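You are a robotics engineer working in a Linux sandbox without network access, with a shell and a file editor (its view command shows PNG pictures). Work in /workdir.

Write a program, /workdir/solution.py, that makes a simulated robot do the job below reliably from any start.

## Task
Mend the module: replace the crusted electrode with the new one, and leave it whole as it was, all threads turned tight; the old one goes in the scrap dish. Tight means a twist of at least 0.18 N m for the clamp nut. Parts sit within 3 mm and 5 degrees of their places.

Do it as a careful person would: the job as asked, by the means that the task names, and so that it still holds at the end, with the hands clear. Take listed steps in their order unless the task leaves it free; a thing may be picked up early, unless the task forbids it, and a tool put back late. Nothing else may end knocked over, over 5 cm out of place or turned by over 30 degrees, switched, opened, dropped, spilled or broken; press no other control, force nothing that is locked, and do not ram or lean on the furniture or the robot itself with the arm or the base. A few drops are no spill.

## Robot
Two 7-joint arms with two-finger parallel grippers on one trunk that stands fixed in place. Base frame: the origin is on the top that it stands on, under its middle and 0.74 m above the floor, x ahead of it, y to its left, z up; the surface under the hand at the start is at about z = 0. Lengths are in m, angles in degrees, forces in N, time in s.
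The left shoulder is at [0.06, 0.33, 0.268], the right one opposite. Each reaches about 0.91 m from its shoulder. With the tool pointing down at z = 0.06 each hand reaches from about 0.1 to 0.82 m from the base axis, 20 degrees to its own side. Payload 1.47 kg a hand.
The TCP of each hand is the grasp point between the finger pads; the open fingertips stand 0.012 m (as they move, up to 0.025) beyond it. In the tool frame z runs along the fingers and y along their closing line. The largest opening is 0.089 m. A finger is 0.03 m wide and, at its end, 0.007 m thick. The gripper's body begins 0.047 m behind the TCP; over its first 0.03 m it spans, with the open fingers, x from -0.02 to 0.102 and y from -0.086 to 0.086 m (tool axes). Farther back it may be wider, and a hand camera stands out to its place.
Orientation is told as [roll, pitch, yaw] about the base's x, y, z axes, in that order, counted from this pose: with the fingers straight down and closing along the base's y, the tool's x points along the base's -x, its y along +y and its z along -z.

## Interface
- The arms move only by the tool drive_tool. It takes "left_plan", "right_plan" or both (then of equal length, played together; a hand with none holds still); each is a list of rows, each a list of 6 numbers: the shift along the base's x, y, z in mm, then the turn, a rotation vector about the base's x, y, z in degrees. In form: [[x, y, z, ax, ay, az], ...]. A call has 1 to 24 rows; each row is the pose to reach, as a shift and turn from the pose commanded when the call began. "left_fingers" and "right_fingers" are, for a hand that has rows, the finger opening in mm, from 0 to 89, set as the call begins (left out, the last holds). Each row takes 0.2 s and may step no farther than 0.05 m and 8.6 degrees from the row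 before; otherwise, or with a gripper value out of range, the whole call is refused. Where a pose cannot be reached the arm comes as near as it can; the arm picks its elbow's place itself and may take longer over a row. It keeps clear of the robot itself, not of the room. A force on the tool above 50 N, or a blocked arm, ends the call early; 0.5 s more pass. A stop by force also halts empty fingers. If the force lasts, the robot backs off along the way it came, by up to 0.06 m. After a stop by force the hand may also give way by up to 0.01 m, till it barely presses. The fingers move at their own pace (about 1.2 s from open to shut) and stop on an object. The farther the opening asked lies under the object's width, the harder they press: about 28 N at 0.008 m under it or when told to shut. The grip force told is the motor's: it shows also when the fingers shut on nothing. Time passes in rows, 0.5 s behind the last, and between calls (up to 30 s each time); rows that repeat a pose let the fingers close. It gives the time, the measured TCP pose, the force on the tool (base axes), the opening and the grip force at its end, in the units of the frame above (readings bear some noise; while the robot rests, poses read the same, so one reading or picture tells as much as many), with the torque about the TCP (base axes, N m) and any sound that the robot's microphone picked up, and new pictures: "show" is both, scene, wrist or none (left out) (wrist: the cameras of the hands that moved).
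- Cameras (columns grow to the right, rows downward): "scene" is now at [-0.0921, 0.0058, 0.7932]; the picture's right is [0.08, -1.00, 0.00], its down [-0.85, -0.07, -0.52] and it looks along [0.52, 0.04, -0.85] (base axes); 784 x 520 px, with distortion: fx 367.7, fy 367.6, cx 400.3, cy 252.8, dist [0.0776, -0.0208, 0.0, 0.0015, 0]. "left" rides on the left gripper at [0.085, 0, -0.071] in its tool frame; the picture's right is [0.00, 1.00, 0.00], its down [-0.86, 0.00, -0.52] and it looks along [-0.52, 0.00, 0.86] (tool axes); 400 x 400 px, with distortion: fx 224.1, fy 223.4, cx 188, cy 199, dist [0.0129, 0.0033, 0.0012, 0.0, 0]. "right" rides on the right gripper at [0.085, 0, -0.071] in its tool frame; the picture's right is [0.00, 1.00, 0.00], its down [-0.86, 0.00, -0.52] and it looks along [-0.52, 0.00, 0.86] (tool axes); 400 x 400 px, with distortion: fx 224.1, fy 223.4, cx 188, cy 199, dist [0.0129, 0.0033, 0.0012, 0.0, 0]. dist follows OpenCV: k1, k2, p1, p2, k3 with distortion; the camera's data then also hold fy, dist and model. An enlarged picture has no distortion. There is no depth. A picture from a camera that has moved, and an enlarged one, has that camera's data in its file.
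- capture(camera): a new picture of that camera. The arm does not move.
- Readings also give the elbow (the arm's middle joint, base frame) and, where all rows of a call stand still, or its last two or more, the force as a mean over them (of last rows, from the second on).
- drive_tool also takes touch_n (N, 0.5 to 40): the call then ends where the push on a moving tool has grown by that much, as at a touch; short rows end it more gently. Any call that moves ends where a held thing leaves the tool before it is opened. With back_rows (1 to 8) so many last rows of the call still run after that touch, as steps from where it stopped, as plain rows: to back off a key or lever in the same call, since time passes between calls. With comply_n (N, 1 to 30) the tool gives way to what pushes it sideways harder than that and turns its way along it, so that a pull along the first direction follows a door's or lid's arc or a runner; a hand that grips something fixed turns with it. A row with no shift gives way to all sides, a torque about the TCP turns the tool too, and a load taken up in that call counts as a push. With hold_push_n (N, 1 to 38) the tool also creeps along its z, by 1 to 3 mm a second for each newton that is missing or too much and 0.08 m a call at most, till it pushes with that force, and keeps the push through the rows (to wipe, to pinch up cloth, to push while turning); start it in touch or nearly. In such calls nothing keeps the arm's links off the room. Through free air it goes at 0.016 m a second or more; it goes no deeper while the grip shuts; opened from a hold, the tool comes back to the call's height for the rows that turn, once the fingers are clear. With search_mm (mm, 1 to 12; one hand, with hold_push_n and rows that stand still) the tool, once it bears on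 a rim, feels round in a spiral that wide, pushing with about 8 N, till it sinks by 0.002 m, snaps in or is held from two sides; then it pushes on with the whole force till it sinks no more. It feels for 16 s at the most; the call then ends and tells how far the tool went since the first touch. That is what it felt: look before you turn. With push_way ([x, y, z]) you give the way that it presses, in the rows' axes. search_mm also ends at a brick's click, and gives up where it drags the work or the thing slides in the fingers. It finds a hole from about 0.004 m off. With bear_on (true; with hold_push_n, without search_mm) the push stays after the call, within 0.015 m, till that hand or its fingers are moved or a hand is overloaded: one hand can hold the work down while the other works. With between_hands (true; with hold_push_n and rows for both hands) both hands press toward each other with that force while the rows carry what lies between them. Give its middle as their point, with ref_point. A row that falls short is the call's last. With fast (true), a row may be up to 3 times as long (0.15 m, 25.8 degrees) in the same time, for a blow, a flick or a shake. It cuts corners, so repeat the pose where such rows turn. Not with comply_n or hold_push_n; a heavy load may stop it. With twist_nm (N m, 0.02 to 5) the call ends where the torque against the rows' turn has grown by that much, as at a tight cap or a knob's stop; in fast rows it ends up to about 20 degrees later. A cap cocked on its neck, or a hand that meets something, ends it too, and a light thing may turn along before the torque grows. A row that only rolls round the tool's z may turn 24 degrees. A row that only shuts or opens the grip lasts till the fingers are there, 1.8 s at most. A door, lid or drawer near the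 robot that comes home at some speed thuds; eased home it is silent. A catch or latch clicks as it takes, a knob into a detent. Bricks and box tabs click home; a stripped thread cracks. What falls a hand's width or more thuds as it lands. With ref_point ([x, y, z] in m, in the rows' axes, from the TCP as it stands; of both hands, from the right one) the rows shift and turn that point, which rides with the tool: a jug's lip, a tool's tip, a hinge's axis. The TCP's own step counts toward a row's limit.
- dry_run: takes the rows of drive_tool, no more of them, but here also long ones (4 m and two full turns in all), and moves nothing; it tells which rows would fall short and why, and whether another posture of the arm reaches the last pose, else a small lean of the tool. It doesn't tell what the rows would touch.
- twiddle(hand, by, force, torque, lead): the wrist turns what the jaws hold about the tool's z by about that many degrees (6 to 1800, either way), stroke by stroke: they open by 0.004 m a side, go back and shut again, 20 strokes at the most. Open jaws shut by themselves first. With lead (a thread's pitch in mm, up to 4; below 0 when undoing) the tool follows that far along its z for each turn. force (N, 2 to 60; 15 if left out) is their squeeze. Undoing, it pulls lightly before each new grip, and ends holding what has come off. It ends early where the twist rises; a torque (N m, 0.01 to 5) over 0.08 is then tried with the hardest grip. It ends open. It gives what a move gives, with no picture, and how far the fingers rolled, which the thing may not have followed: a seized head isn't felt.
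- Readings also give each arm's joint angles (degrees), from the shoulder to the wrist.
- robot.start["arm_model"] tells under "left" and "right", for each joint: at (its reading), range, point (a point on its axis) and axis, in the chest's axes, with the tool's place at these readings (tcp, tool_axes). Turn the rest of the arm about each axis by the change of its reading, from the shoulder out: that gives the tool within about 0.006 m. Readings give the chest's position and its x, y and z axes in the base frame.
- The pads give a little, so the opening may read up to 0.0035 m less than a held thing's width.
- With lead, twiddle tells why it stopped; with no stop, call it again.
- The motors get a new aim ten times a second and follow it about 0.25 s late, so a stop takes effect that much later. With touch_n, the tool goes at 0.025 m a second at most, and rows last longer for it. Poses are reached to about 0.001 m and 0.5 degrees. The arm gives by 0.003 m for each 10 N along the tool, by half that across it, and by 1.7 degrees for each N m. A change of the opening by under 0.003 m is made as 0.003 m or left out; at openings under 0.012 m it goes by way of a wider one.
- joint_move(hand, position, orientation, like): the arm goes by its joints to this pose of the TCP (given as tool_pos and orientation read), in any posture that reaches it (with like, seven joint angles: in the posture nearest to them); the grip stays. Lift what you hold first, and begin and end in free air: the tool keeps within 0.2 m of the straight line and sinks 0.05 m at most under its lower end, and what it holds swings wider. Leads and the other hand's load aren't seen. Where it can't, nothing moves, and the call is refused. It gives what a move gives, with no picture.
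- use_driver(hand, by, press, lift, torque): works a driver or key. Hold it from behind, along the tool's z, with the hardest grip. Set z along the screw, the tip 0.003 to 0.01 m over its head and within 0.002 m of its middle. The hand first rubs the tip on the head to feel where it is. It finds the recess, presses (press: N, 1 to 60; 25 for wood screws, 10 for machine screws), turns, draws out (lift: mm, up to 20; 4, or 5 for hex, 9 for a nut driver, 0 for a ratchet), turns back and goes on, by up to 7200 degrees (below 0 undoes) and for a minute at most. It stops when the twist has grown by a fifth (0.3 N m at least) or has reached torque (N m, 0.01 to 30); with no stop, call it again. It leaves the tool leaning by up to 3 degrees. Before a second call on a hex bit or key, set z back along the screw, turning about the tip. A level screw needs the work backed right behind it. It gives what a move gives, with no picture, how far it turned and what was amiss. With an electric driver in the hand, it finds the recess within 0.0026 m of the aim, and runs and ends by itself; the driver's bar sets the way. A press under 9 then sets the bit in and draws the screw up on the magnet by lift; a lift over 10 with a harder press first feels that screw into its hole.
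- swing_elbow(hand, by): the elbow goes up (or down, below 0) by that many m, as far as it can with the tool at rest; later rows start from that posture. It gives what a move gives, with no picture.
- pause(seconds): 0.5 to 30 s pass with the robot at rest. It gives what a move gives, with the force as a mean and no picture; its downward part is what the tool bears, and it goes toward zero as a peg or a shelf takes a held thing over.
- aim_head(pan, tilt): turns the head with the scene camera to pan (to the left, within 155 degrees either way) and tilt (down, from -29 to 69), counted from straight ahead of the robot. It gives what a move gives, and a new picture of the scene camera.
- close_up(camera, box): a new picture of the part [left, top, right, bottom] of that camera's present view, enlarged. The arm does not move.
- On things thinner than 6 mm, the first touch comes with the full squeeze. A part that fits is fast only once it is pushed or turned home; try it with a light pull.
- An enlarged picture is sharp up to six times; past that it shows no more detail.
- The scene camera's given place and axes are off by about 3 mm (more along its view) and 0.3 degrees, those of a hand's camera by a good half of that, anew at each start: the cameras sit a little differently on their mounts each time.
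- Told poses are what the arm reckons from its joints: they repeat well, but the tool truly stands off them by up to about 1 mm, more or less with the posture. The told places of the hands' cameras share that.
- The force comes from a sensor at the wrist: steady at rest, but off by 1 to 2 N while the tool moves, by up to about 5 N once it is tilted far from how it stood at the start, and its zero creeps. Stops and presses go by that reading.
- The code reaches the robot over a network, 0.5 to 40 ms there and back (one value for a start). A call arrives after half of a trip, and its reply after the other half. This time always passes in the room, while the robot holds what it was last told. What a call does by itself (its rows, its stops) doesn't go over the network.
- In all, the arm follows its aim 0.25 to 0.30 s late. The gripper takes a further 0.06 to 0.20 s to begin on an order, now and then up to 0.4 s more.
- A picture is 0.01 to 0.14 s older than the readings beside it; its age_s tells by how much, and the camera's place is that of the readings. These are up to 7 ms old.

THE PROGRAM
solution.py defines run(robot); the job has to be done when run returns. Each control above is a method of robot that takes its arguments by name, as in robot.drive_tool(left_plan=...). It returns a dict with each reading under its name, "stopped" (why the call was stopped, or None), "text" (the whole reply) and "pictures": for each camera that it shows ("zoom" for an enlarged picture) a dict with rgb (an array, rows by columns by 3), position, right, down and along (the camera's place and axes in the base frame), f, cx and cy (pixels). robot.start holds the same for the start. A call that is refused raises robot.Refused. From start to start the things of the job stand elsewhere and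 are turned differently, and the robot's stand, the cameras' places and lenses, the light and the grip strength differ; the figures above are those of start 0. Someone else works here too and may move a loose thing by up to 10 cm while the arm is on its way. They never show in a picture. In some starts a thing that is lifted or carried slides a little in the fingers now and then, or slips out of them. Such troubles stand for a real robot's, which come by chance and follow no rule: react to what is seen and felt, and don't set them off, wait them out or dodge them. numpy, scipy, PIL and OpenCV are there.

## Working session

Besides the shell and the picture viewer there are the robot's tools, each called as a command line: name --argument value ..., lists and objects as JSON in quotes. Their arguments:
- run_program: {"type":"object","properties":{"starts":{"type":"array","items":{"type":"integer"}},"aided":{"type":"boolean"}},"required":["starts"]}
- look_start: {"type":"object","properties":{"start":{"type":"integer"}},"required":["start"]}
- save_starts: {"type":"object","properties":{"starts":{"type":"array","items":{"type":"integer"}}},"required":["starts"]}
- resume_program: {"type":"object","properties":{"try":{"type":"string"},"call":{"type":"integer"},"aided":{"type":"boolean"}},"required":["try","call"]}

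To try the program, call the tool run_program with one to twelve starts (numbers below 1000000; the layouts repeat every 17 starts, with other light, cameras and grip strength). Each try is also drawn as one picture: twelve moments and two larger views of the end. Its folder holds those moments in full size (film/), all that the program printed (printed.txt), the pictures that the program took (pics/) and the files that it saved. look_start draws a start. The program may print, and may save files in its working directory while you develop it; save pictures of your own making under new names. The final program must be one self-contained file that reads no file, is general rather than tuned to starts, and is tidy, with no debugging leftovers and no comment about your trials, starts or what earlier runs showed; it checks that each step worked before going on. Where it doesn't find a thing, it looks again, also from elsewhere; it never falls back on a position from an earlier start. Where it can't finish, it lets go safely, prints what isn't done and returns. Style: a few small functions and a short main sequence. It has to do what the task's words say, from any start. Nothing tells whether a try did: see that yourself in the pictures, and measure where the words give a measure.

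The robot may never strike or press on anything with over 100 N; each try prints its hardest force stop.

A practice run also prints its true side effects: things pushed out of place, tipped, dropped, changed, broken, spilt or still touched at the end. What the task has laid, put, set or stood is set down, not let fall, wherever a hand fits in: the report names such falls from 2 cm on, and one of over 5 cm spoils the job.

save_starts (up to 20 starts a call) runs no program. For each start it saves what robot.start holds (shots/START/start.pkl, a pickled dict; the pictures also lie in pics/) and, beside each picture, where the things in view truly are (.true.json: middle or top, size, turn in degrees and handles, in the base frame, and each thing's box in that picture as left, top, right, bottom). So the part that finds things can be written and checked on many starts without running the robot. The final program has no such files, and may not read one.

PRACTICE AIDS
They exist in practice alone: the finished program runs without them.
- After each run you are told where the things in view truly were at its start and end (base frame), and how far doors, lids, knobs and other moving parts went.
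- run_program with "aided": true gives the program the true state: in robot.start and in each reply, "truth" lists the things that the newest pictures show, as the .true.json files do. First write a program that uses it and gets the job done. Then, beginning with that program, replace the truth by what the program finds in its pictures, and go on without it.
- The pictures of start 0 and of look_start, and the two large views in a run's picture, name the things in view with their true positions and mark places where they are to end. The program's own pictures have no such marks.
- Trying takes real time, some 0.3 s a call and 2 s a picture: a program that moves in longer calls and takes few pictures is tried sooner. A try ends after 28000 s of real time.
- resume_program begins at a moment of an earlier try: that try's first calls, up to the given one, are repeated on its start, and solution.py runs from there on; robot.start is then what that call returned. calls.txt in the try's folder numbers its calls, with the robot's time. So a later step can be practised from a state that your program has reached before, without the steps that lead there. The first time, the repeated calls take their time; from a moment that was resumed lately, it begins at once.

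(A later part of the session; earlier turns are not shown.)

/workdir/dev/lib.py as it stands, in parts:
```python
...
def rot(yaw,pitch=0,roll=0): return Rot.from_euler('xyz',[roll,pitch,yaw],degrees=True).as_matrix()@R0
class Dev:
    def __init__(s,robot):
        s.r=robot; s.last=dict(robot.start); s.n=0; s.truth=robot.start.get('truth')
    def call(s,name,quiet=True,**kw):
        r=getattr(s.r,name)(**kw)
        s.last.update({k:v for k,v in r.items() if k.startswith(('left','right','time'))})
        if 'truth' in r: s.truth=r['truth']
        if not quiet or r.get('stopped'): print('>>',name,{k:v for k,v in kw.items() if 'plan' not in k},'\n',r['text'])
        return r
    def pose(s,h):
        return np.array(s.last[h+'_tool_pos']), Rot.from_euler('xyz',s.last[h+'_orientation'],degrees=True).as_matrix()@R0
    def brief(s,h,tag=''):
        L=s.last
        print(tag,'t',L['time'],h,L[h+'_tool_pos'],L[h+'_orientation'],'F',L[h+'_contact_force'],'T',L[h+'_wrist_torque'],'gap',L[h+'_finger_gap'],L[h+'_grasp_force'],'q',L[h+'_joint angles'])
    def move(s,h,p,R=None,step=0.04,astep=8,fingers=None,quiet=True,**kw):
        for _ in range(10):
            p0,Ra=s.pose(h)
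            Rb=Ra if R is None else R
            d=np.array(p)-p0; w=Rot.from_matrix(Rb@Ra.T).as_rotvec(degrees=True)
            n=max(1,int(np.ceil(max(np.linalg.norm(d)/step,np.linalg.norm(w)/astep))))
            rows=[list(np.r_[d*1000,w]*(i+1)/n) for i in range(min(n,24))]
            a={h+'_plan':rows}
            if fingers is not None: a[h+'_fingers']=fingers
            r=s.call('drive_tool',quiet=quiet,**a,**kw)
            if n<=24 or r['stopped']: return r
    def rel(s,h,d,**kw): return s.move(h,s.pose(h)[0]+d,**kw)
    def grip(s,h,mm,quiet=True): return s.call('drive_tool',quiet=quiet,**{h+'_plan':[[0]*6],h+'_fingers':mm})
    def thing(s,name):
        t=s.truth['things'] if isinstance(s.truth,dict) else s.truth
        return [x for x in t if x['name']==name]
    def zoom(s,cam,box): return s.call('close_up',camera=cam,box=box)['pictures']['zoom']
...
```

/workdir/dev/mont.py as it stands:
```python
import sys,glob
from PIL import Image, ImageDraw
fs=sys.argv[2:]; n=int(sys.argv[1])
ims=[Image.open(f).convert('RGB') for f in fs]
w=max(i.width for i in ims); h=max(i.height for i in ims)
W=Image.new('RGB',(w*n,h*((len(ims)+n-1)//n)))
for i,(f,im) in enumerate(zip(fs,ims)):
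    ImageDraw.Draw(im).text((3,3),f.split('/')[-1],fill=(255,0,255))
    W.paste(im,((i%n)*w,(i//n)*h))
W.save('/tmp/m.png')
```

View /tmp/m.png

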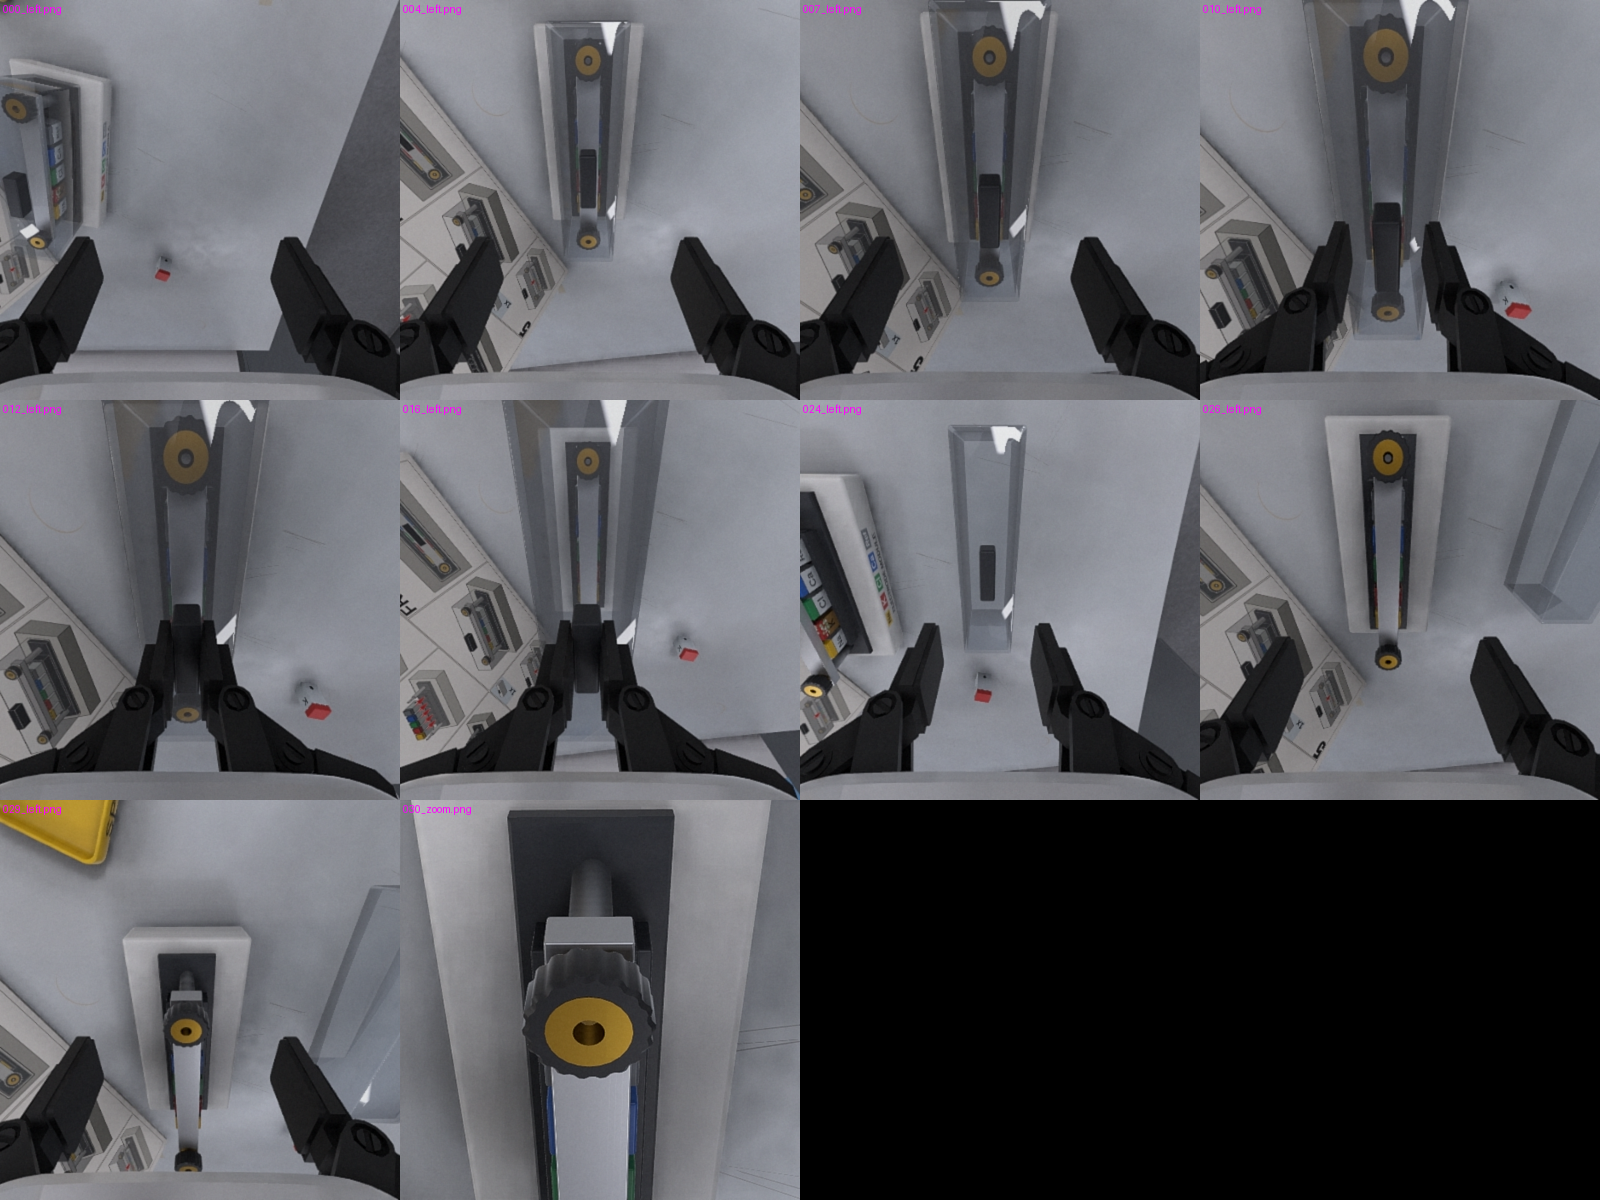

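```bash
cd /workdir; R=$(ls -d runs/* | tail -1); cut -c1-420 $R/printed.txt
```

```text
[{'name': 'electrode module', 'centre': [0.478, -0.039, 0.061], 'size': [0.24, 0.11, 0.122], 'yaw': 167.0, 'tilt': 0, 'foot_top_z': [0.0, 0.122]}, {'name': 'sodium electrode', 'centre': [0.533, -0.051, 0.076], 'size': [0.022, 0.026, 0.046], 'yaw': 167.0, 'tilt': 0, 'foot_top_z': [0.053, 0.099]}, {'name': 'new electrode', 'centre': [0.732, 0.093, 0.023], 'size': [0.022, 0.026, 0.046], 'yaw': -27.0, 'tilt': 0, 'foot_to
{'stopped': None, 'text': 'left hand would fall short: row 1, 2, 3 (row 1: the arm is stretched; short by 0.095 m and 0.0 degrees; another posture of the arm reaches the last pose)', 'left hand would fall short': 'row 1, 2, 3 (row 1: the arm is stretched; short by 0.095 m and 0.0 degrees; another posture of the arm reaches the last pose)', 'truth': [{'name': 'electrode module', 'centre': [0.478, -0.039, 0.061], 'size
 t 2.0 right [0.2001, -0.4001, 0.3997] [0.2, -0.2, -0.1] F [-0.3, -0.1, 0.0] T [0.01, -0.03, 0.0] gap 0.0889 0.0 q [49.9, -72.5, -20.0, 127.1, -22.6, 122.0, -148.9]
>> drive_tool {} 
 time: 4.4
left_tool_pos: [0.4776, -0.038, 0.2509]
left_orientation: [-0.3, 0.0, -12.8]
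left_contact_force: [0.0, -0.8, 0.1]
left_wrist_torque: [0.12, -0.02, 0.0]
left_finger_gap: 0.0889
left_grasp_force: 0.1
left_joint angles: [82.6, 22.8, -50.3, 92.3, 18.4, 73.4, -163.6]
left_elbow: [0.119, 0.1919, 0.5249]
right_tool_pos: [0.2001, -0.4, 0.3997]
right_orientation: [0.1, 0.0, 0.0]
right_contact_force: [-0.1, -0.3, 0.0]
right_wrist_torque: [0.04, -0.01, 0.01]
right_finger_gap: 0.0889
right_grasp_force: 0.1
right_joint angles: [49.9, -72.4, -20.1, 127.0, -22.6, 122.1, -148.9]
right_elbow: [-0.096, -0.5441, 0.4041]
left joints allow a turn about the tool's z of: [10.0, -360.0]
chest position: [-0.0001, 0.0, 0.268]
chest axes: [[1.0, 0.0, 0.0], [0.0, 1.0, 0.0], [0.0, 0.0, 1.0]]
head pan, tilt: [4.9, 58.7]
 t 6.2 left [0.4783, -0.0401, 0.1995] [0.1, 0.1, -12.8] F [0.0, -0.2, 0.2] T [0.03, -0.01, -0.01] gap 0.0889 0.1 q [81.3, 25.2, -47.5, 97.5, 20.0, 66.3, -164.6]
 t 7.5 left [0.4785, -0.0391, 0.1996] [0.1, 0.0, -13.5] F [0.3, -0.5, 0.1] T [0.08, 0.04, 0.0] gap 0.0396 0.1 q [81.2, 25.0, -47.4, 97.7, 19.8, 66.2, -165.2]
 t 8.3 left [0.4778, -0.0386, 0.1651] [0.1, 0.1, -12.9] F [0.3, -0.6, -0.2] T [0.08, 0.05, 0.01] gap 0.0396 0.0 q [81.6, 27.6, -47.5, 100.8, 22.7, 61.9, -166.6]
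>> drive_tool {'left_fingers': 0} 
 time: 9.6
left_tool_pos: [0.4777, -0.0383, 0.1649]
left_orientation: [0.2, 0.1, -12.9]
left_contact_force: [0.3, 1.0, 0.4]
left_mean force: [0.26, 0.17, 0.33]
left_wrist_torque: [0.07, 0.05, 0.06]
left_finger_gap: 0.0141
left_grasp_force: 28.0
left_joint angles: [81.6, 27.6, -47.5, 100.8, 22.7, 61.9, -166.5]
left_elbow: [0.1228, 0.1701, 0.511]
right_tool_pos: [0.2001, -0.4, 0.3997]
right_orientation: [0.1, 0.0, 0.0]
right_contact_force: [0.0, -0.2, 0.1]
right_mean force: [-0.01, -0.09, -0.03]
right_wrist_torque: [0.03, 0.01, 0.0]
right_finger_gap: 0.0889
right_grasp_force: 0.2
right_joint angles: [49.9, -72.4, -20.1, 127.0, -22.6, 122.1, -148.9]
right_elbow: [-0.096, -0.5441, 0.4041]
left joints allow a turn about the tool's z of: [10.0, -360.0]
chest position: [-0.0001, 0.0, 0.268]
chest axes: [[1.0, 0.0, 0.0], [0.0, 1.0, 0.0], [0.0, 0.0, 1.0]]
head pan, tilt: [4.9, 58.7]
 t 11.0 left [0.4776, -0.0389, 0.1855] [0.1, 0.1, -13.0] F [0.1, -0.6, -2.1] T [0.08, 0.02, 0.01] gap 0.0141 28.5 q [81.6, 26.0, -47.8, 99.1, 21.0, 64.5, -165.5]
 t 12.9 left [0.4774, -0.039, 0.2755] [0.1, 0.1, -13.0] F [0.3, -0.3, -1.7] T [0.05, 0.03, 0.01] gap 0.0141 27.8 q [81.8, 22.5, -50.1, 88.5, 17.4, 77.4, -162.9]
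[{'name': 'electrode module', 'centre': [0.478, -0.039, 0.061], 'size': [0.24, 0.11, 0.122], 'yaw': 167.0, 'tilt': 0, 'foot_top_z': [0.0, 0.122]}, {'name': 'sodium electrode', 'centre': [0.533, -0.051, 0.076], 'size': [0.022, 0.026, 0.046], 'yaw': 167.0, 'tilt': 0, 'foot_top_z': [0.053, 0.099]}, {'name': 'new electrode', 'centre': [0.732, 0.093, 0.023], 'size': [0.022, 0.026, 0.046], 'yaw': -27.0, 'tilt': 0, 'foot_to
 t 14.7 left [0.4773, 0.1613, 0.275] [0.0, 0.0, -12.8] F [0.2, -0.4, -2.0] T [0.07, 0.01, 0.0] gap 0.0141 27.8 q [84.2, -10.4, -58.1, 114.8, -9.3, 71.0, -163.2]
 t 16.0 left [0.4775, 0.1611, 0.1355] [0.0, 0.0, -12.8] F [0.2, -0.7, -1.2] T [0.1, 0.03, 0.0] gap 0.0141 27.7 q [75.0, 5.8, -53.5, 129.2, 6.3, 47.5, -175.5]
>> drive_tool {'touch_n': 3} 
 time: 18.1
left_tool_pos: [0.4777, 0.1613, 0.1197]
left_orientation: [0.0, -0.1, -12.8]
left_contact_force: [0.1, -0.5, -1.6]
left_wrist_torque: [0.08, 0.01, 0.0]
left_finger_gap: 0.0141
left_grasp_force: 27.8
left_joint angles: [62.6, 6.7, -41.0, 130.1, 6.2, 44.9, -175.4]
left_elbow: [0.1239, 0.2809, 0.5541]
right_tool_pos: [0.2001, -0.4, 0.3997]
right_orientation: [0.1, 0.0, 0.0]
right_contact_force: [0.0, -0.2, 0.1]
right_wrist_torque: [0.03, 0.01, 0.0]
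right_finger_gap: 0.0889
right_grasp_force: 0.2
right_joint angles: [49.9, -72.4, -20.1, 127.0, -22.6, 122.1, -148.9]
right_elbow: [-0.096, -0.5441, 0.4041]
left joints allow a turn about the tool's z of: [0.0, -360.0]
chest position: [-0.0001, 0.0, 0.268]
chest axes: [[1.0, 0.0, 0.0], [0.0, 1.0, 0.0], [0.0, 0.0, 1.0]]
head pan, tilt: [4.9, 58.7]
stopped in row 8 (left hand): the force on the tool changed by as much as was asked; the commanded pose now lies on the row's line, as far along as the tool got
 t 18.1 left [0.4777, 0.1613, 0.1197] [0.0, -0.1, -12.8] F [0.1, -0.5, -1.6] T [0.08, 0.01, 0.0] gap 0.0141 27.8 q [62.6, 6.7, -41.0, 130.1, 6.2, 44.9, -175.4]
 t 19.4 left [0.4777, 0.1613, 0.1196] [0.0, -0.1, -12.8] F [0.4, -0.6, 0.1] T [0.09, 0.05, 0.0] gap 0.0495 0.0 q [62.6, 6.7, -41.0, 130.1, 6.2, 44.9, -175.4]
[{'name': 'electrode module', 'centre': [0.478, -0.039, 0.061], 'size': [0.24, 0.11, 0.122], 'yaw': 167.0, 'tilt': 0, 'foot_top_z': [0.0, 0.122]}, {'name': 'sodium electrode', 'centre': [0.533, -0.051, 0.076], 'size': [0.022, 0.026, 0.046], 'yaw': 167.0, 'tilt': 0, 'foot_top_z': [0.053, 0.099]}, {'name': 'new electrode', 'centre': [0.732, 0.093, 0.023], 'size': [0.022, 0.026, 0.046], 'yaw': -27.0, 'tilt': 0, 'foot_to
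```

View /workdir/runs/003_start0/film.png

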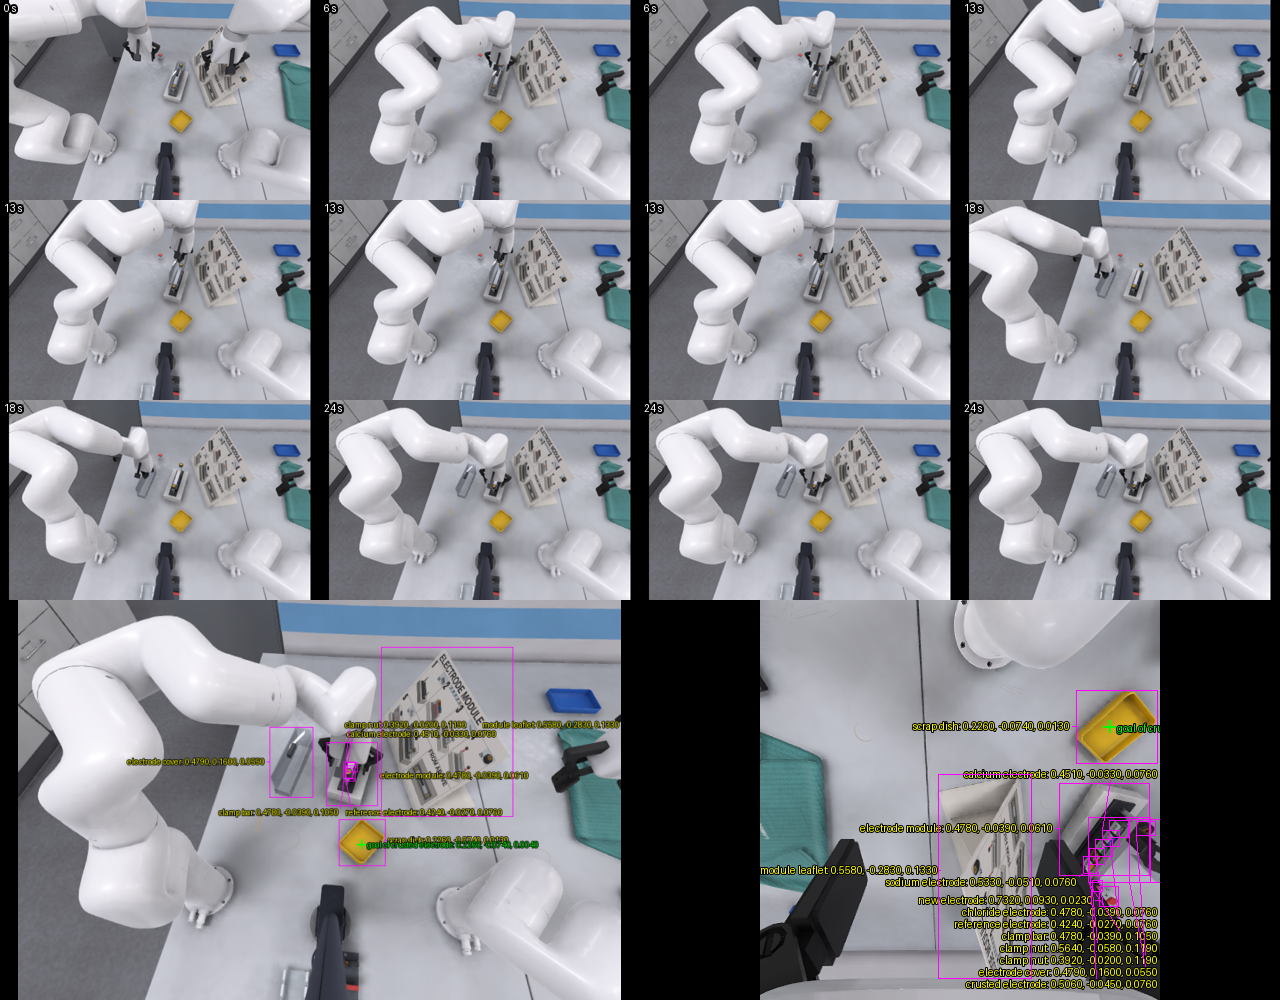

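```bash
cd /workdir; python3 - <<'E'
s=open('dev/lib.py').read()
s=s.replace("s.truth=robot.start.get('truth')","s.truth=robot.start.get('truth'); s.cmd={h:s.pose(h) for h in ('left','right')}")
s=s.replace("p0,Ra=s.pose(h)","p0,Ra=s.cmd[h]")
s=s.replace("            if n<=24 or","            k=min(n,24)/n; s.cmd[h]=(p0+d*k,Rot.from_rotvec(w*k,degrees=True).as_matrix()@Ra)\n            if r['stopped'] or 'hold_push_n' in kw or 'comply_n' in kw: s.cmd[h]=s.pose(h)\n            if n<=24 or")
s=s.replace("s.move(h,s.pose(h)[0]+d,**kw)","s.move(h,s.cmd[h][0]+d,**kw)")
s=s.replace("        if not quiet or r.get('stopped'): print('>>',name,{k:v for k,v in kw.items() if 'plan' not in k},'\\n',r['text'])",
"""        if name in ('twiddle','joint_move'): s.cmd[kw['hand']]=s.pose(kw['hand'])
        if not quiet or r.get('stopped'):
            skip=('left_','right_','chest','head pan','time')
            print('>>',name,{k:v for k,v in kw.items() if 'plan' not in k},' | '.join(l for l in r['text'].split('\\n') if not l.startswith(skip)), '| stopped:',r.get('stopped'))""")
s+='''    def show(s,*names):
        for n in names:
            for t in s.thing(n): print('   ',n,t['centre'],t['yaw'],t['tilt'])
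'''
open('dev/lib.py','w').write(s)
E
cat > dev/e2.py <<'E'
def run(robot):
    D=Dev(robot); h='left'
    yaw=-13
    n=np.array([0.3923,-0.0196,0])
    D.move(h,n+[0,0,0.18],rot(yaw+90),fingers=45); D.brief(h)
    D.call('pause',seconds=1); D.brief(h)
    D.move(h,n+[0,0,0.139]); D.brief(h); D.zoom(h,[110,180,270,340])
    D.grip(h,22); D.brief(h); D.zoom(h,[110,180,270,340])
    for i in range(8):
        r=D.call('twiddle',quiet=False,hand=h,by=-360,force=25,lead=-1.0,torque=0.6); D.brief(h); 
        D.zoom(h,[110,180,270,340]); D.show('clamp nut','electrode module')
        if D.last[h+'_grasp_force']>3: break
    print(r.keys())
E
cat dev/lib.py dev/e2.py > solution.py
```

```text
(no output)
```

resume_program --try "003_start0" --call 25 --aided true

```text
start 0: the program ran to its end; ended at 232 s after 18 calls; force stops 0; side effects: em nut1 is still touched; picture: runs/004_start0/film.png
truly, at the start (base frame, m): electrode module middle [0.478, -0.039, 0.061], turned 167.0 degrees; sodium electrode middle [0.533, -0.051, 0.076], turned 167.0 degrees; new electrode middle [0.732, 0.093, 0.023], turned -27.0 degrees; chloride electrode middle [0.478, -0.039, 0.076], turned 167.0 degrees; calcium electrode middle [0.451, -0.033, 0.076], turned 167.0 degrees; reference electrode middle [0.424, -0.027, 0.076], turned 167.0 degrees; clamp bar middle [0.478, -0.039, 0.105], turned 167.0 degrees; clamp nut middle [0.564, -0.058, 0.119], turned 167.0 degrees; clamp nut middle [0.392, -0.02, 0.119], turned 167.0 degrees; electrode cover middle [0.478, -0.039, 0.1], turned 167.0 degrees; crusted electrode middle [0.506, -0.045, 0.076], turned 167.0 degrees; dish top [0.226, -0.074, 0.004], turned 142.0 degrees; module leaflet middle [0.558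, -0.283, 0.133], turned -166.0 degrees; scrap dish middle [0.226, -0.074, 0.013], turned 142.0 degrees
truly, at the end (base frame, m): electrode module middle [0.478, -0.039, 0.061], turned 167.0 degrees; sodium electrode middle [0.533, -0.051, 0.076], turned 167.0 degrees; new electrode middle [0.732, 0.093, 0.023], turned -27.0 degrees; chloride electrode middle [0.478, -0.039, 0.076], turned 167.0 degrees; calcium electrode middle [0.451, -0.033, 0.076], turned 167.0 degrees; reference electrode middle [0.424, -0.027, 0.076], turned 167.0 degrees; clamp bar middle [0.478, -0.039, 0.105], turned 167.0 degrees; clamp nut middle [0.564, -0.058, 0.119], turned 167.0 degrees; clamp nut middle [0.393, -0.019, 0.131], turned 168.0 degrees; electrode cover middle [0.479, 0.16, 0.055], turned 167.0 degrees; crusted electrode middle [0.506, -0.045, 0.076], turned 167.0 degrees; dish top [0.226, -0.074, 0.004], turned 142.0 degrees; scrap dish middle [0.226, -0.074, 0.013], turned 142.0 degrees; module leaflet middle [0.558, -0.283, 0.133], turned -166.0 degrees
6 0.1 q [86.9, 11.6, -42.1, 121.5, 10.3, 50.5, 116.0]
    clamp nut [0.564, -0.058, 0.119] 167.0 0
    clamp nut [0.392, -0.02, 0.121] 167.0 0
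    electrode module [0.478, -0.039, 0.061] 167.0 0
>> twiddle {'hand': 'left', 'by': -360, 'force': 25, 'lead': -1.0, 'torque': 0.6} fingers rolled: -360.0 | strokes: 3 | stopped: None
 t 128.5 left [0.3929, -0.0198, 0.1406] [-0.3, -0.4, -102.9] F [0.2, -0.7, 0.2] T [0.1, 0.02, 0.01] gap 0.0416 0.1 q [86.9, 11.5, -42.1, 121.5, 10.7, 50.5, 115.6]
    clamp nut [0.564, -0.058, 0.119] 167.0 0
    clamp nut [0.392, -0.02, 0.122] 167.0 0
    electrode module [0.478, -0.039, 0.061] 167.0 0
>> twiddle {'hand': 'left', 'by': -360, 'force': 25, 'lead': -1.0, 'torque': 0.6} fingers rolled: -360.0 | strokes: 3 | stopped: None
 t 163.5 left [0.3932, -0.019, 0.1415] [0.0, -0.6, -102.6] F [-0.1, -0.6, 0.4] T [0.08, -0.01, 0.0] gap 0.0416 0.0 q [86.8, 11.0, -42.1, 122.0, 10.3, 50.0, 116.0]
    clamp nut [0.564, -0.058, 0.119] 167.0 0
    clamp nut [0.392, -0.02, 0.123] 167.0 0
    electrode module [0.478, -0.039, 0.061] 167.0 0
>> twiddle {'hand': 'left', 'by': -360, 'force': 25, 'lead': -1.0, 'torque': 0.6} fingers rolled: -360.0 | strokes: 3 | stopped: None
 t 198.4 left [0.3931, -0.0189, 0.142] [0.4, -1.0, -103.1] F [-0.4, -0.7, 0.2] T [0.1, -0.06, 0.0] gap 0.0416 0.1 q [87.6, 10.5, -42.8, 122.6, 10.2, 49.2, 115.6]
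    clamp nut [0.564, -0.058, 0.119] 167.0 0
    clamp nut [0.392, -0.02, 0.124] 167.0 0
    electrode module [0.478, -0.039, 0.061] 167.0 0
>> twiddle {'hand': 'left', 'by': -360, 'force': 25, 'lead': -1.0, 'torque': 0.6} fingers rolled: -360.0 | strokes: 3 | stopped: it has come off its thread and is still held | stopped: it has come off its thread and is still held
 t 231.5 left [0.3934, -0.0184, 0.1483] [1.0, -1.0, -102.5] F [-0.4, -0.7, -0.5] T [0.1, -0.06, -0.01] gap 0.0279 27.6 q [89.4, 9.6, -44.6, 122.7, 9.3, 49.4, 116.9]
    clamp nut [0.564, -0.058, 0.119] 167.0 0
    clamp nut [0.393, -0.019, 0.131] 168.0 0
    electrode module [0.478, -0.039, 0.061] 167.0 0
dict_keys(['stopped', 'text', 'time', 'left_tool_pos', 'left_orientation', 'left_contact_force', 'left_wrist_torque', 'left_finger_gap', 'left_grasp_force', 'left_joint angles', 'left_elbow', 'right_tool_pos', 'right_orientation', 'right_contact_force', 'right_wrist_torque', 'right_finger_gap', 'right_grasp_force', 'right_joint angles', 'right_elbow', 'chest position', 'chest axes', 'head pan, tilt', 'fingers rolled', 'strokes', 'truth', 'pictures'])
```

```bash
cd /workdir; R=$(ls -d runs/* | tail -1); cat $R/printed.txt; python3 dev/mont.py 4 $(ls $R/pics/*zoom.png | sort)
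```

```text
 t 28.1 left [0.3913, -0.0203, 0.1794] [-0.1, 0.0, 76.8] F [0.2, -0.2, 0.1] T [0.02, 0.02, -0.01] gap 0.0451 0.1 q [82.2, 6.5, -36.6, 119.0, 4.6, 55.8, -60.0]
 t 29.6 left [0.3913, -0.0203, 0.1794] [-0.1, 0.0, 76.8] F [0.1, -0.2, 0.1] T [0.03, 0.0, -0.01] gap 0.0451 0.1 q [82.2, 6.5, -36.6, 119.0, 4.6, 55.8, -60.0]
 t 30.8 left [0.392, -0.0198, 0.1383] [-0.1, 0.0, 76.8] F [0.1, -0.4, 0.6] T [0.06, 0.01, 0.0] gap 0.0451 0.1 q [80.6, 10.5, -35.2, 122.0, 7.8, 49.6, -62.4]
 t 32.7 left [0.3927, -0.0201, 0.1387] [-0.4, 0.1, 76.8] F [3.2, -3.4, -0.1] T [0.13, 0.02, 0.07] gap 0.0279 16.1 q [80.6, 10.4, -35.2, 122.2, 7.8, 49.1, -62.4]
>> twiddle {'hand': 'left', 'by': -360, 'force': 25, 'lead': -1.0, 'torque': 0.6} fingers rolled: -360.0 | strokes: 3 | stopped: None
 t 58.3 left [0.3929, -0.0194, 0.139] [-0.1, 0.0, -102.8] F [0.0, -0.7, 0.3] T [0.1, 0.0, 0.0] gap 0.0416 0.0 q [87.0, 11.7, -42.2, 121.6, 10.2, 50.2, 116.1]
    clamp nut [0.564, -0.058, 0.119] 167.0 0
    clamp nut [0.392, -0.02, 0.12] 168.0 0
    electrode module [0.478, -0.039, 0.061] 167.0 0
>> twiddle {'hand': 'left', 'by': -360, 'force': 25, 'lead': -1.0, 'torque': 0.6} fingers rolled: -360.0 | strokes: 3 | stopped: None
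 t 93.4 left [0.3932, -0.0188, 0.1396] [-0.3, -0.1, -102.8] F [0.2, -0.8, 0.4] T [0.12, 0.03, 0.0] gap 0.0416 0.1 q [86.9, 11.6, -42.1, 121.5, 10.3, 50.5, 116.0]
    clamp nut [0.564, -0.058, 0.119] 167.0 0
    clamp nut [0.392, -0.02, 0.121] 167.0 0
    electrode module [0.478, -0.039, 0.061] 167.0 0
>> twiddle {'hand': 'left', 'by': -360, 'force': 25, 'lead': -1.0, 'torque': 0.6} fingers rolled: -360.0 | strokes: 3 | stopped: None
 t 128.5 left [0.3929, -0.0198, 0.1406] [-0.3, -0.4, -102.9] F [0.2, -0.7, 0.2] T [0.1, 0.02, 0.01] gap 0.0416 0.1 q [86.9, 11.5, -42.1, 121.5, 10.7, 50.5, 115.6]
    clamp nut [0.564, -0.058, 0.119] 167.0 0
    clamp nut [0.392, -0.02, 0.122] 167.0 0
    electrode module [0.478, -0.039, 0.061] 167.0 0
>> twiddle {'hand': 'left', 'by': -360, 'force': 25, 'lead': -1.0, 'torque': 0.6} fingers rolled: -360.0 | strokes: 3 | stopped: None
 t 163.5 left [0.3932, -0.019, 0.1415] [0.0, -0.6, -102.6] F [-0.1, -0.6, 0.4] T [0.08, -0.01, 0.0] gap 0.0416 0.0 q [86.8, 11.0, -42.1, 122.0, 10.3, 50.0, 116.0]
    clamp nut [0.564, -0.058, 0.119] 167.0 0
    clamp nut [0.392, -0.02, 0.123] 167.0 0
    electrode module [0.478, -0.039, 0.061] 167.0 0
>> twiddle {'hand': 'left', 'by': -360, 'force': 25, 'lead': -1.0, 'torque': 0.6} fingers rolled: -360.0 | strokes: 3 | stopped: None
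 t 198.4 left [0.3931, -0.0189, 0.142] [0.4, -1.0, -103.1] F [-0.4, -0.7, 0.2] T [0.1, -0.06, 0.0] gap 0.0416 0.1 q [87.6, 10.5, -42.8, 122.6, 10.2, 49.2, 115.6]
    clamp nut [0.564, -0.058, 0.119] 167.0 0
    clamp nut [0.392, -0.02, 0.124] 167.0 0
    electrode module [0.478, -0.039, 0.061] 167.0 0
>> twiddle {'hand': 'left', 'by': -360, 'force': 25, 'lead': -1.0, 'torque': 0.6} fingers rolled: -360.0 | strokes: 3 | stopped: it has come off its thread and is still held | stopped: it has come off its thread and is still held
 t 231.5 left [0.3934, -0.0184, 0.1483] [1.0, -1.0, -102.5] F [-0.4, -0.7, -0.5] T [0.1, -0.06, -0.01] gap 0.0279 27.6 q [89.4, 9.6, -44.6, 122.7, 9.3, 49.4, 116.9]
    clamp nut [0.564, -0.058, 0.119] 167.0 0
    clamp nut [0.393, -0.019, 0.131] 168.0 0
    electrode module [0.478, -0.039, 0.061] 167.0 0
dict_keys(['stopped', 'text', 'time', 'left_tool_pos', 'left_orientation', 'left_contact_force', 'left_wrist_torque', 'left_finger_gap', 'left_grasp_force', 'left_joint angles', 'left_elbow', 'right_tool_pos', 'right_orientation', 'right_contact_force', 'right_wrist_torque', 'right_finger_gap', 'right_grasp_force', 'right_joint angles', 'right_elbow', 'chest position', 'chest axes', 'head pan, tilt', 'fingers rolled', 'strokes', 'truth', 'pictures'])
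```

View /tmp/m.png

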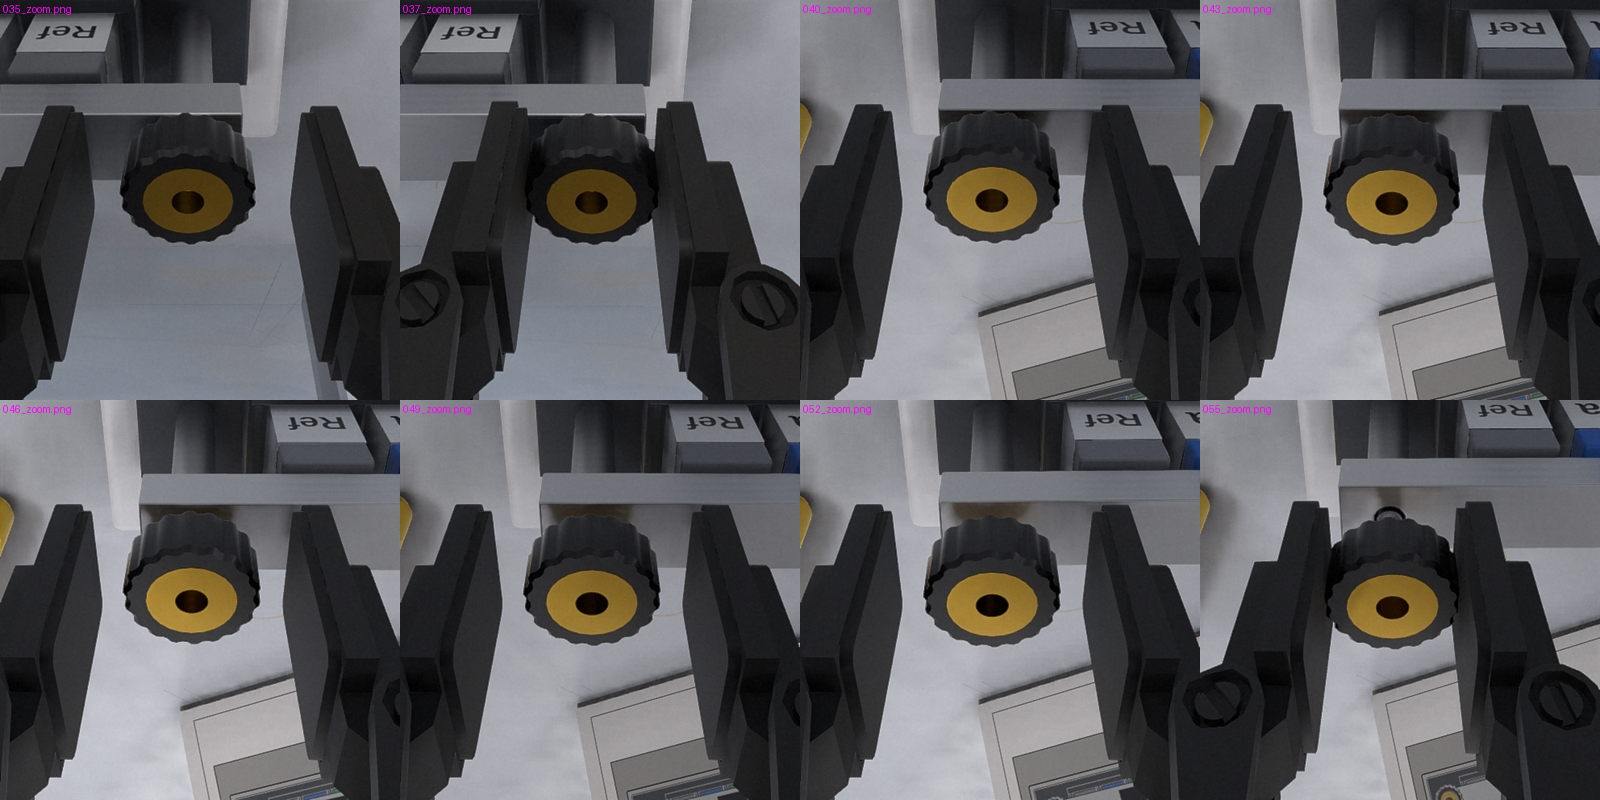

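```bash
cd /workdir; cat >> dev/lib.py <<'E'
    def spin(s,h,deg,dz=0,fingers=None,per=24,**kw):
        n=int(np.ceil(abs(deg)/per))
        rows=[[0,0,dz*1000*(i+1)/n,0,0,deg*(i+1)/n] for i in range(n)]
        a={h+'_plan':rows}
        if fingers is not None: a[h+'_fingers']=fingers
        r=s.call('drive_tool',**a,**kw)
        p,R=s.cmd[h]; s.cmd[h]=(p+[0,0,dz],Rot.from_euler('z',deg,degrees=True).as_matrix()@R)
        if r['stopped'] or 'hold_push_n' in kw or 'comply_n' in kw: s.cmd[h]=s.pose(h)
        return r
E
cat > dev/e3.py <<'E'
def run(robot):
    D=Dev(robot); h='left'
    D.rel(h,[0,0,0.03]); D.brief(h); D.zoom(h,[110,150,270,310])
    D.move(h,[0.33,0.08,0.18],rot(-103)); D.brief(h)
    D.move(h,[0.33,0.08,0.045]); D.brief(h)
    D.rel(h,[0,0,-0.03],step=0.002,touch_n=3); D.brief(h)
    D.grip(h,45); D.rel(h,[0,0,0.15]); D.show('clamp nut')
    n=np.array([0.5641,-0.0584,0])
    D.move(h,n+[0,0,0.18],rot(-103)); D.brief(h)
    D.spin(h,-(D.last['left_joint angles'][6]+160)); D.brief(h)
    D.move(h,n+[0,0,0.139],fingers=36); D.brief(h)
    for i in range(7):
        D.grip(h,22); D.brief(h,'grip')
        D.spin(h,320,dz=320/360*0.001,quiet=False); D.brief(h,'turn')
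        if i>=5:
            D.rel(h,[0,0,0.002]); D.brief(h,'pull')
            if D.last['left_contact_force'][2]>-2.5: break
            D.rel(h,[0,0,-0.002])
        D.grip(h,36); D.brief(h,'open')
        D.spin(h,-320); D.brief(h,'back')
    D.zoom(h,[110,150,270,310]);D.show('clamp nut')
E
cat dev/lib.py dev/e3.py > solution.py
```

```text
(no output)
```

resume_program --try "004_start0" --call 42 --aided true

```text
start 0: the program ran to its end; ended at 313 s after 40 calls; force stops 0; side effects: em nut0 is still touched; picture: runs/005_start0/film.png
truly, at the start (base frame, m): electrode module middle [0.478, -0.039, 0.061], turned 167.0 degrees; sodium electrode middle [0.533, -0.051, 0.076], turned 167.0 degrees; new electrode middle [0.732, 0.093, 0.023], turned -27.0 degrees; chloride electrode middle [0.478, -0.039, 0.076], turned 167.0 degrees; calcium electrode middle [0.451, -0.033, 0.076], turned 167.0 degrees; reference electrode middle [0.424, -0.027, 0.076], turned 167.0 degrees; clamp bar middle [0.478, -0.039, 0.105], turned 167.0 degrees; clamp nut middle [0.564, -0.058, 0.119], turned 167.0 degrees; clamp nut middle [0.392, -0.02, 0.119], turned 167.0 degrees; electrode cover middle [0.478, -0.039, 0.1], turned 167.0 degrees; crusted electrode middle [0.506, -0.045, 0.076], turned 167.0 degrees; dish top [0.226, -0.074, 0.004], turned 142.0 degrees; module leaflet middle [0.558, -0.283, 0.133], turned -166.0 degrees; scrap dish middle [0.226, -0.074, 0.013], turned 142.0 degrees
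truly, at the end (base frame, m): electrode module middle [0.478, -0.039, 0.061], turned 167.0 degrees; sodium electrode middle [0.533, -0.051, 0.076], turned 167.0 degrees; new electrode middle [0.732, 0.093, 0.023], turned -27.0 degrees; chloride electrode middle [0.478, -0.039, 0.076], turned 167.0 degrees; calcium electrode middle [0.451, -0.033, 0.076], turned 167.0 degrees; reference electrode middle [0.424, -0.027, 0.076], turned 167.0 degrees; clamp bar middle [0.478, -0.039, 0.105], turned 167.0 degrees; clamp nut middle [0.564, -0.059, 0.127], turned -117.0 degrees; clamp nut middle [0.33, 0.079, 0.008], turned 168.0 degrees; electrode cover middle [0.479, 0.16, 0.055], turned 167.0 degrees; crusted electrode middle [0.506, -0.045, 0.076], turned 167.0 degrees; dish top [0.226, -0.074, 0.004], turned 142.0 degrees; module leaflet middle [0.558, -0.283, 0.133], turned -166.0 degrees; scrap dish middle [0.226, -0.074, 0.013], turned 142.0 degrees
, 0.1423] [0.0, -0.2, -3.0] F [-0.2, -1.1, -0.2] T [0.16, -0.02, 0.0] gap 0.0363 0.0 q [35.6, 36.9, 2.8, 79.4, -2.0, 63.6, -144.3]
grip t 287.2 left [0.5637, -0.0576, 0.1425] [0.1, -0.2, -3.0] F [-0.1, -0.6, -0.3] T [0.11, -0.02, 0.0] gap 0.0275 16.9 q [35.7, 36.8, 2.7, 79.4, -2.0, 63.6, -144.3]
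>> drive_tool {} left joints allow a turn about the tool's z of: [360.0, -30.0] | stopped: None
turn t 290.5 left [0.564, -0.0572, 0.1436] [-0.1, 0.0, -42.7] F [-0.9, 2.1, 0.6] T [0.14, -0.03, -0.02] gap 0.0275 16.2 q [71.8, 49.4, -53.3, 77.1, 39.7, 72.8, 154.2]
open t 291.7 left [0.5638, -0.0583, 0.1435] [-0.1, 0.0, -43.0] F [0.0, -0.6, 0.0] T [0.08, -0.01, 0.0] gap 0.0361 0.1 q [71.8, 49.4, -53.2, 76.9, 39.6, 72.8, 154.1]
back t 295.2 left [0.5642, -0.0583, 0.1437] [-0.2, -0.1, -2.9] F [-0.1, -0.8, -0.1] T [0.1, 0.0, 0.0] gap 0.0361 0.1 q [36.7, 36.9, 1.2, 79.2, -0.7, 63.8, -145.0]
grip t 296.9 left [0.5635, -0.0578, 0.1437] [-0.1, 0.0, -2.9] F [-1.5, 2.1, 0.7] T [0.07, -0.03, 0.0] gap 0.0279 16.5 q [36.7, 36.7, 1.1, 79.3, -0.7, 63.8, -144.9]
>> drive_tool {} left joints allow a turn about the tool's z of: [360.0, -30.0] | stopped: None
turn t 300.3 left [0.5638, -0.0569, 0.1447] [-0.1, -0.1, -42.8] F [-0.1, 2.5, -0.2] T [0.13, 0.03, -0.03] gap 0.0279 15.9 q [72.2, 49.6, -54.1, 77.1, 40.3, 73.1, 153.7]
pull t 301.1 left [0.5638, -0.0569, 0.1447] [-0.2, 0.0, -42.8] F [1.8, 1.4, -3.3] T [0.08, 0.03, -0.02] gap 0.0279 17.1 q [72.1, 49.6, -54.1, 77.0, 40.3, 73.2, 153.8]
open t 303.5 left [0.5639, -0.0579, 0.1446] [-0.3, 0.0, -42.7] F [-0.2, -0.6, -0.1] T [0.09, -0.03, 0.0] gap 0.0361 0.1 q [71.9, 49.7, -53.9, 76.7, 40.3, 73.3, 153.9]
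back t 306.9 left [0.5636, -0.0583, 0.1442] [-0.2, -0.2, -3.0] F [-0.2, -0.7, -0.3] T [0.1, -0.03, 0.0] gap 0.0361 0.1 q [36.4, 36.6, 1.7, 79.4, -1.1, 63.6, -144.8]
grip t 308.6 left [0.5638, -0.0577, 0.1442] [-0.1, -0.2, -3.0] F [0.1, -0.3, 0.1] T [0.11, -0.01, -0.02] gap 0.0273 16.9 q [36.4, 36.6, 1.6, 79.4, -1.2, 63.7, -144.8]
>> drive_tool {} left joints allow a turn about the tool's z of: [360.0, -30.0] | stopped: None
turn t 312.0 left [0.5637, -0.0577, 0.1455] [-0.1, -0.2, -42.6] F [0.5, 1.8, 0.5] T [0.23, -0.01, 0.0] gap 0.0273 16.0 q [72.4, 49.7, -54.3, 77.1, 40.5, 73.1, 153.9]
pull t 312.7 left [0.5638, -0.0574, 0.1472] [-0.1, -0.2, -42.9] F [1.0, 0.7, -0.2] T [0.12, 0.01, 0.0] gap 0.0273 16.4 q [72.3, 49.4, -54.3, 77.1, 40.3, 73.2, 153.7]
    clamp nut [0.564, -0.059, 0.127] -117.0 0
    clamp nut [0.33, 0.079, 0.008] 168.0 0
```

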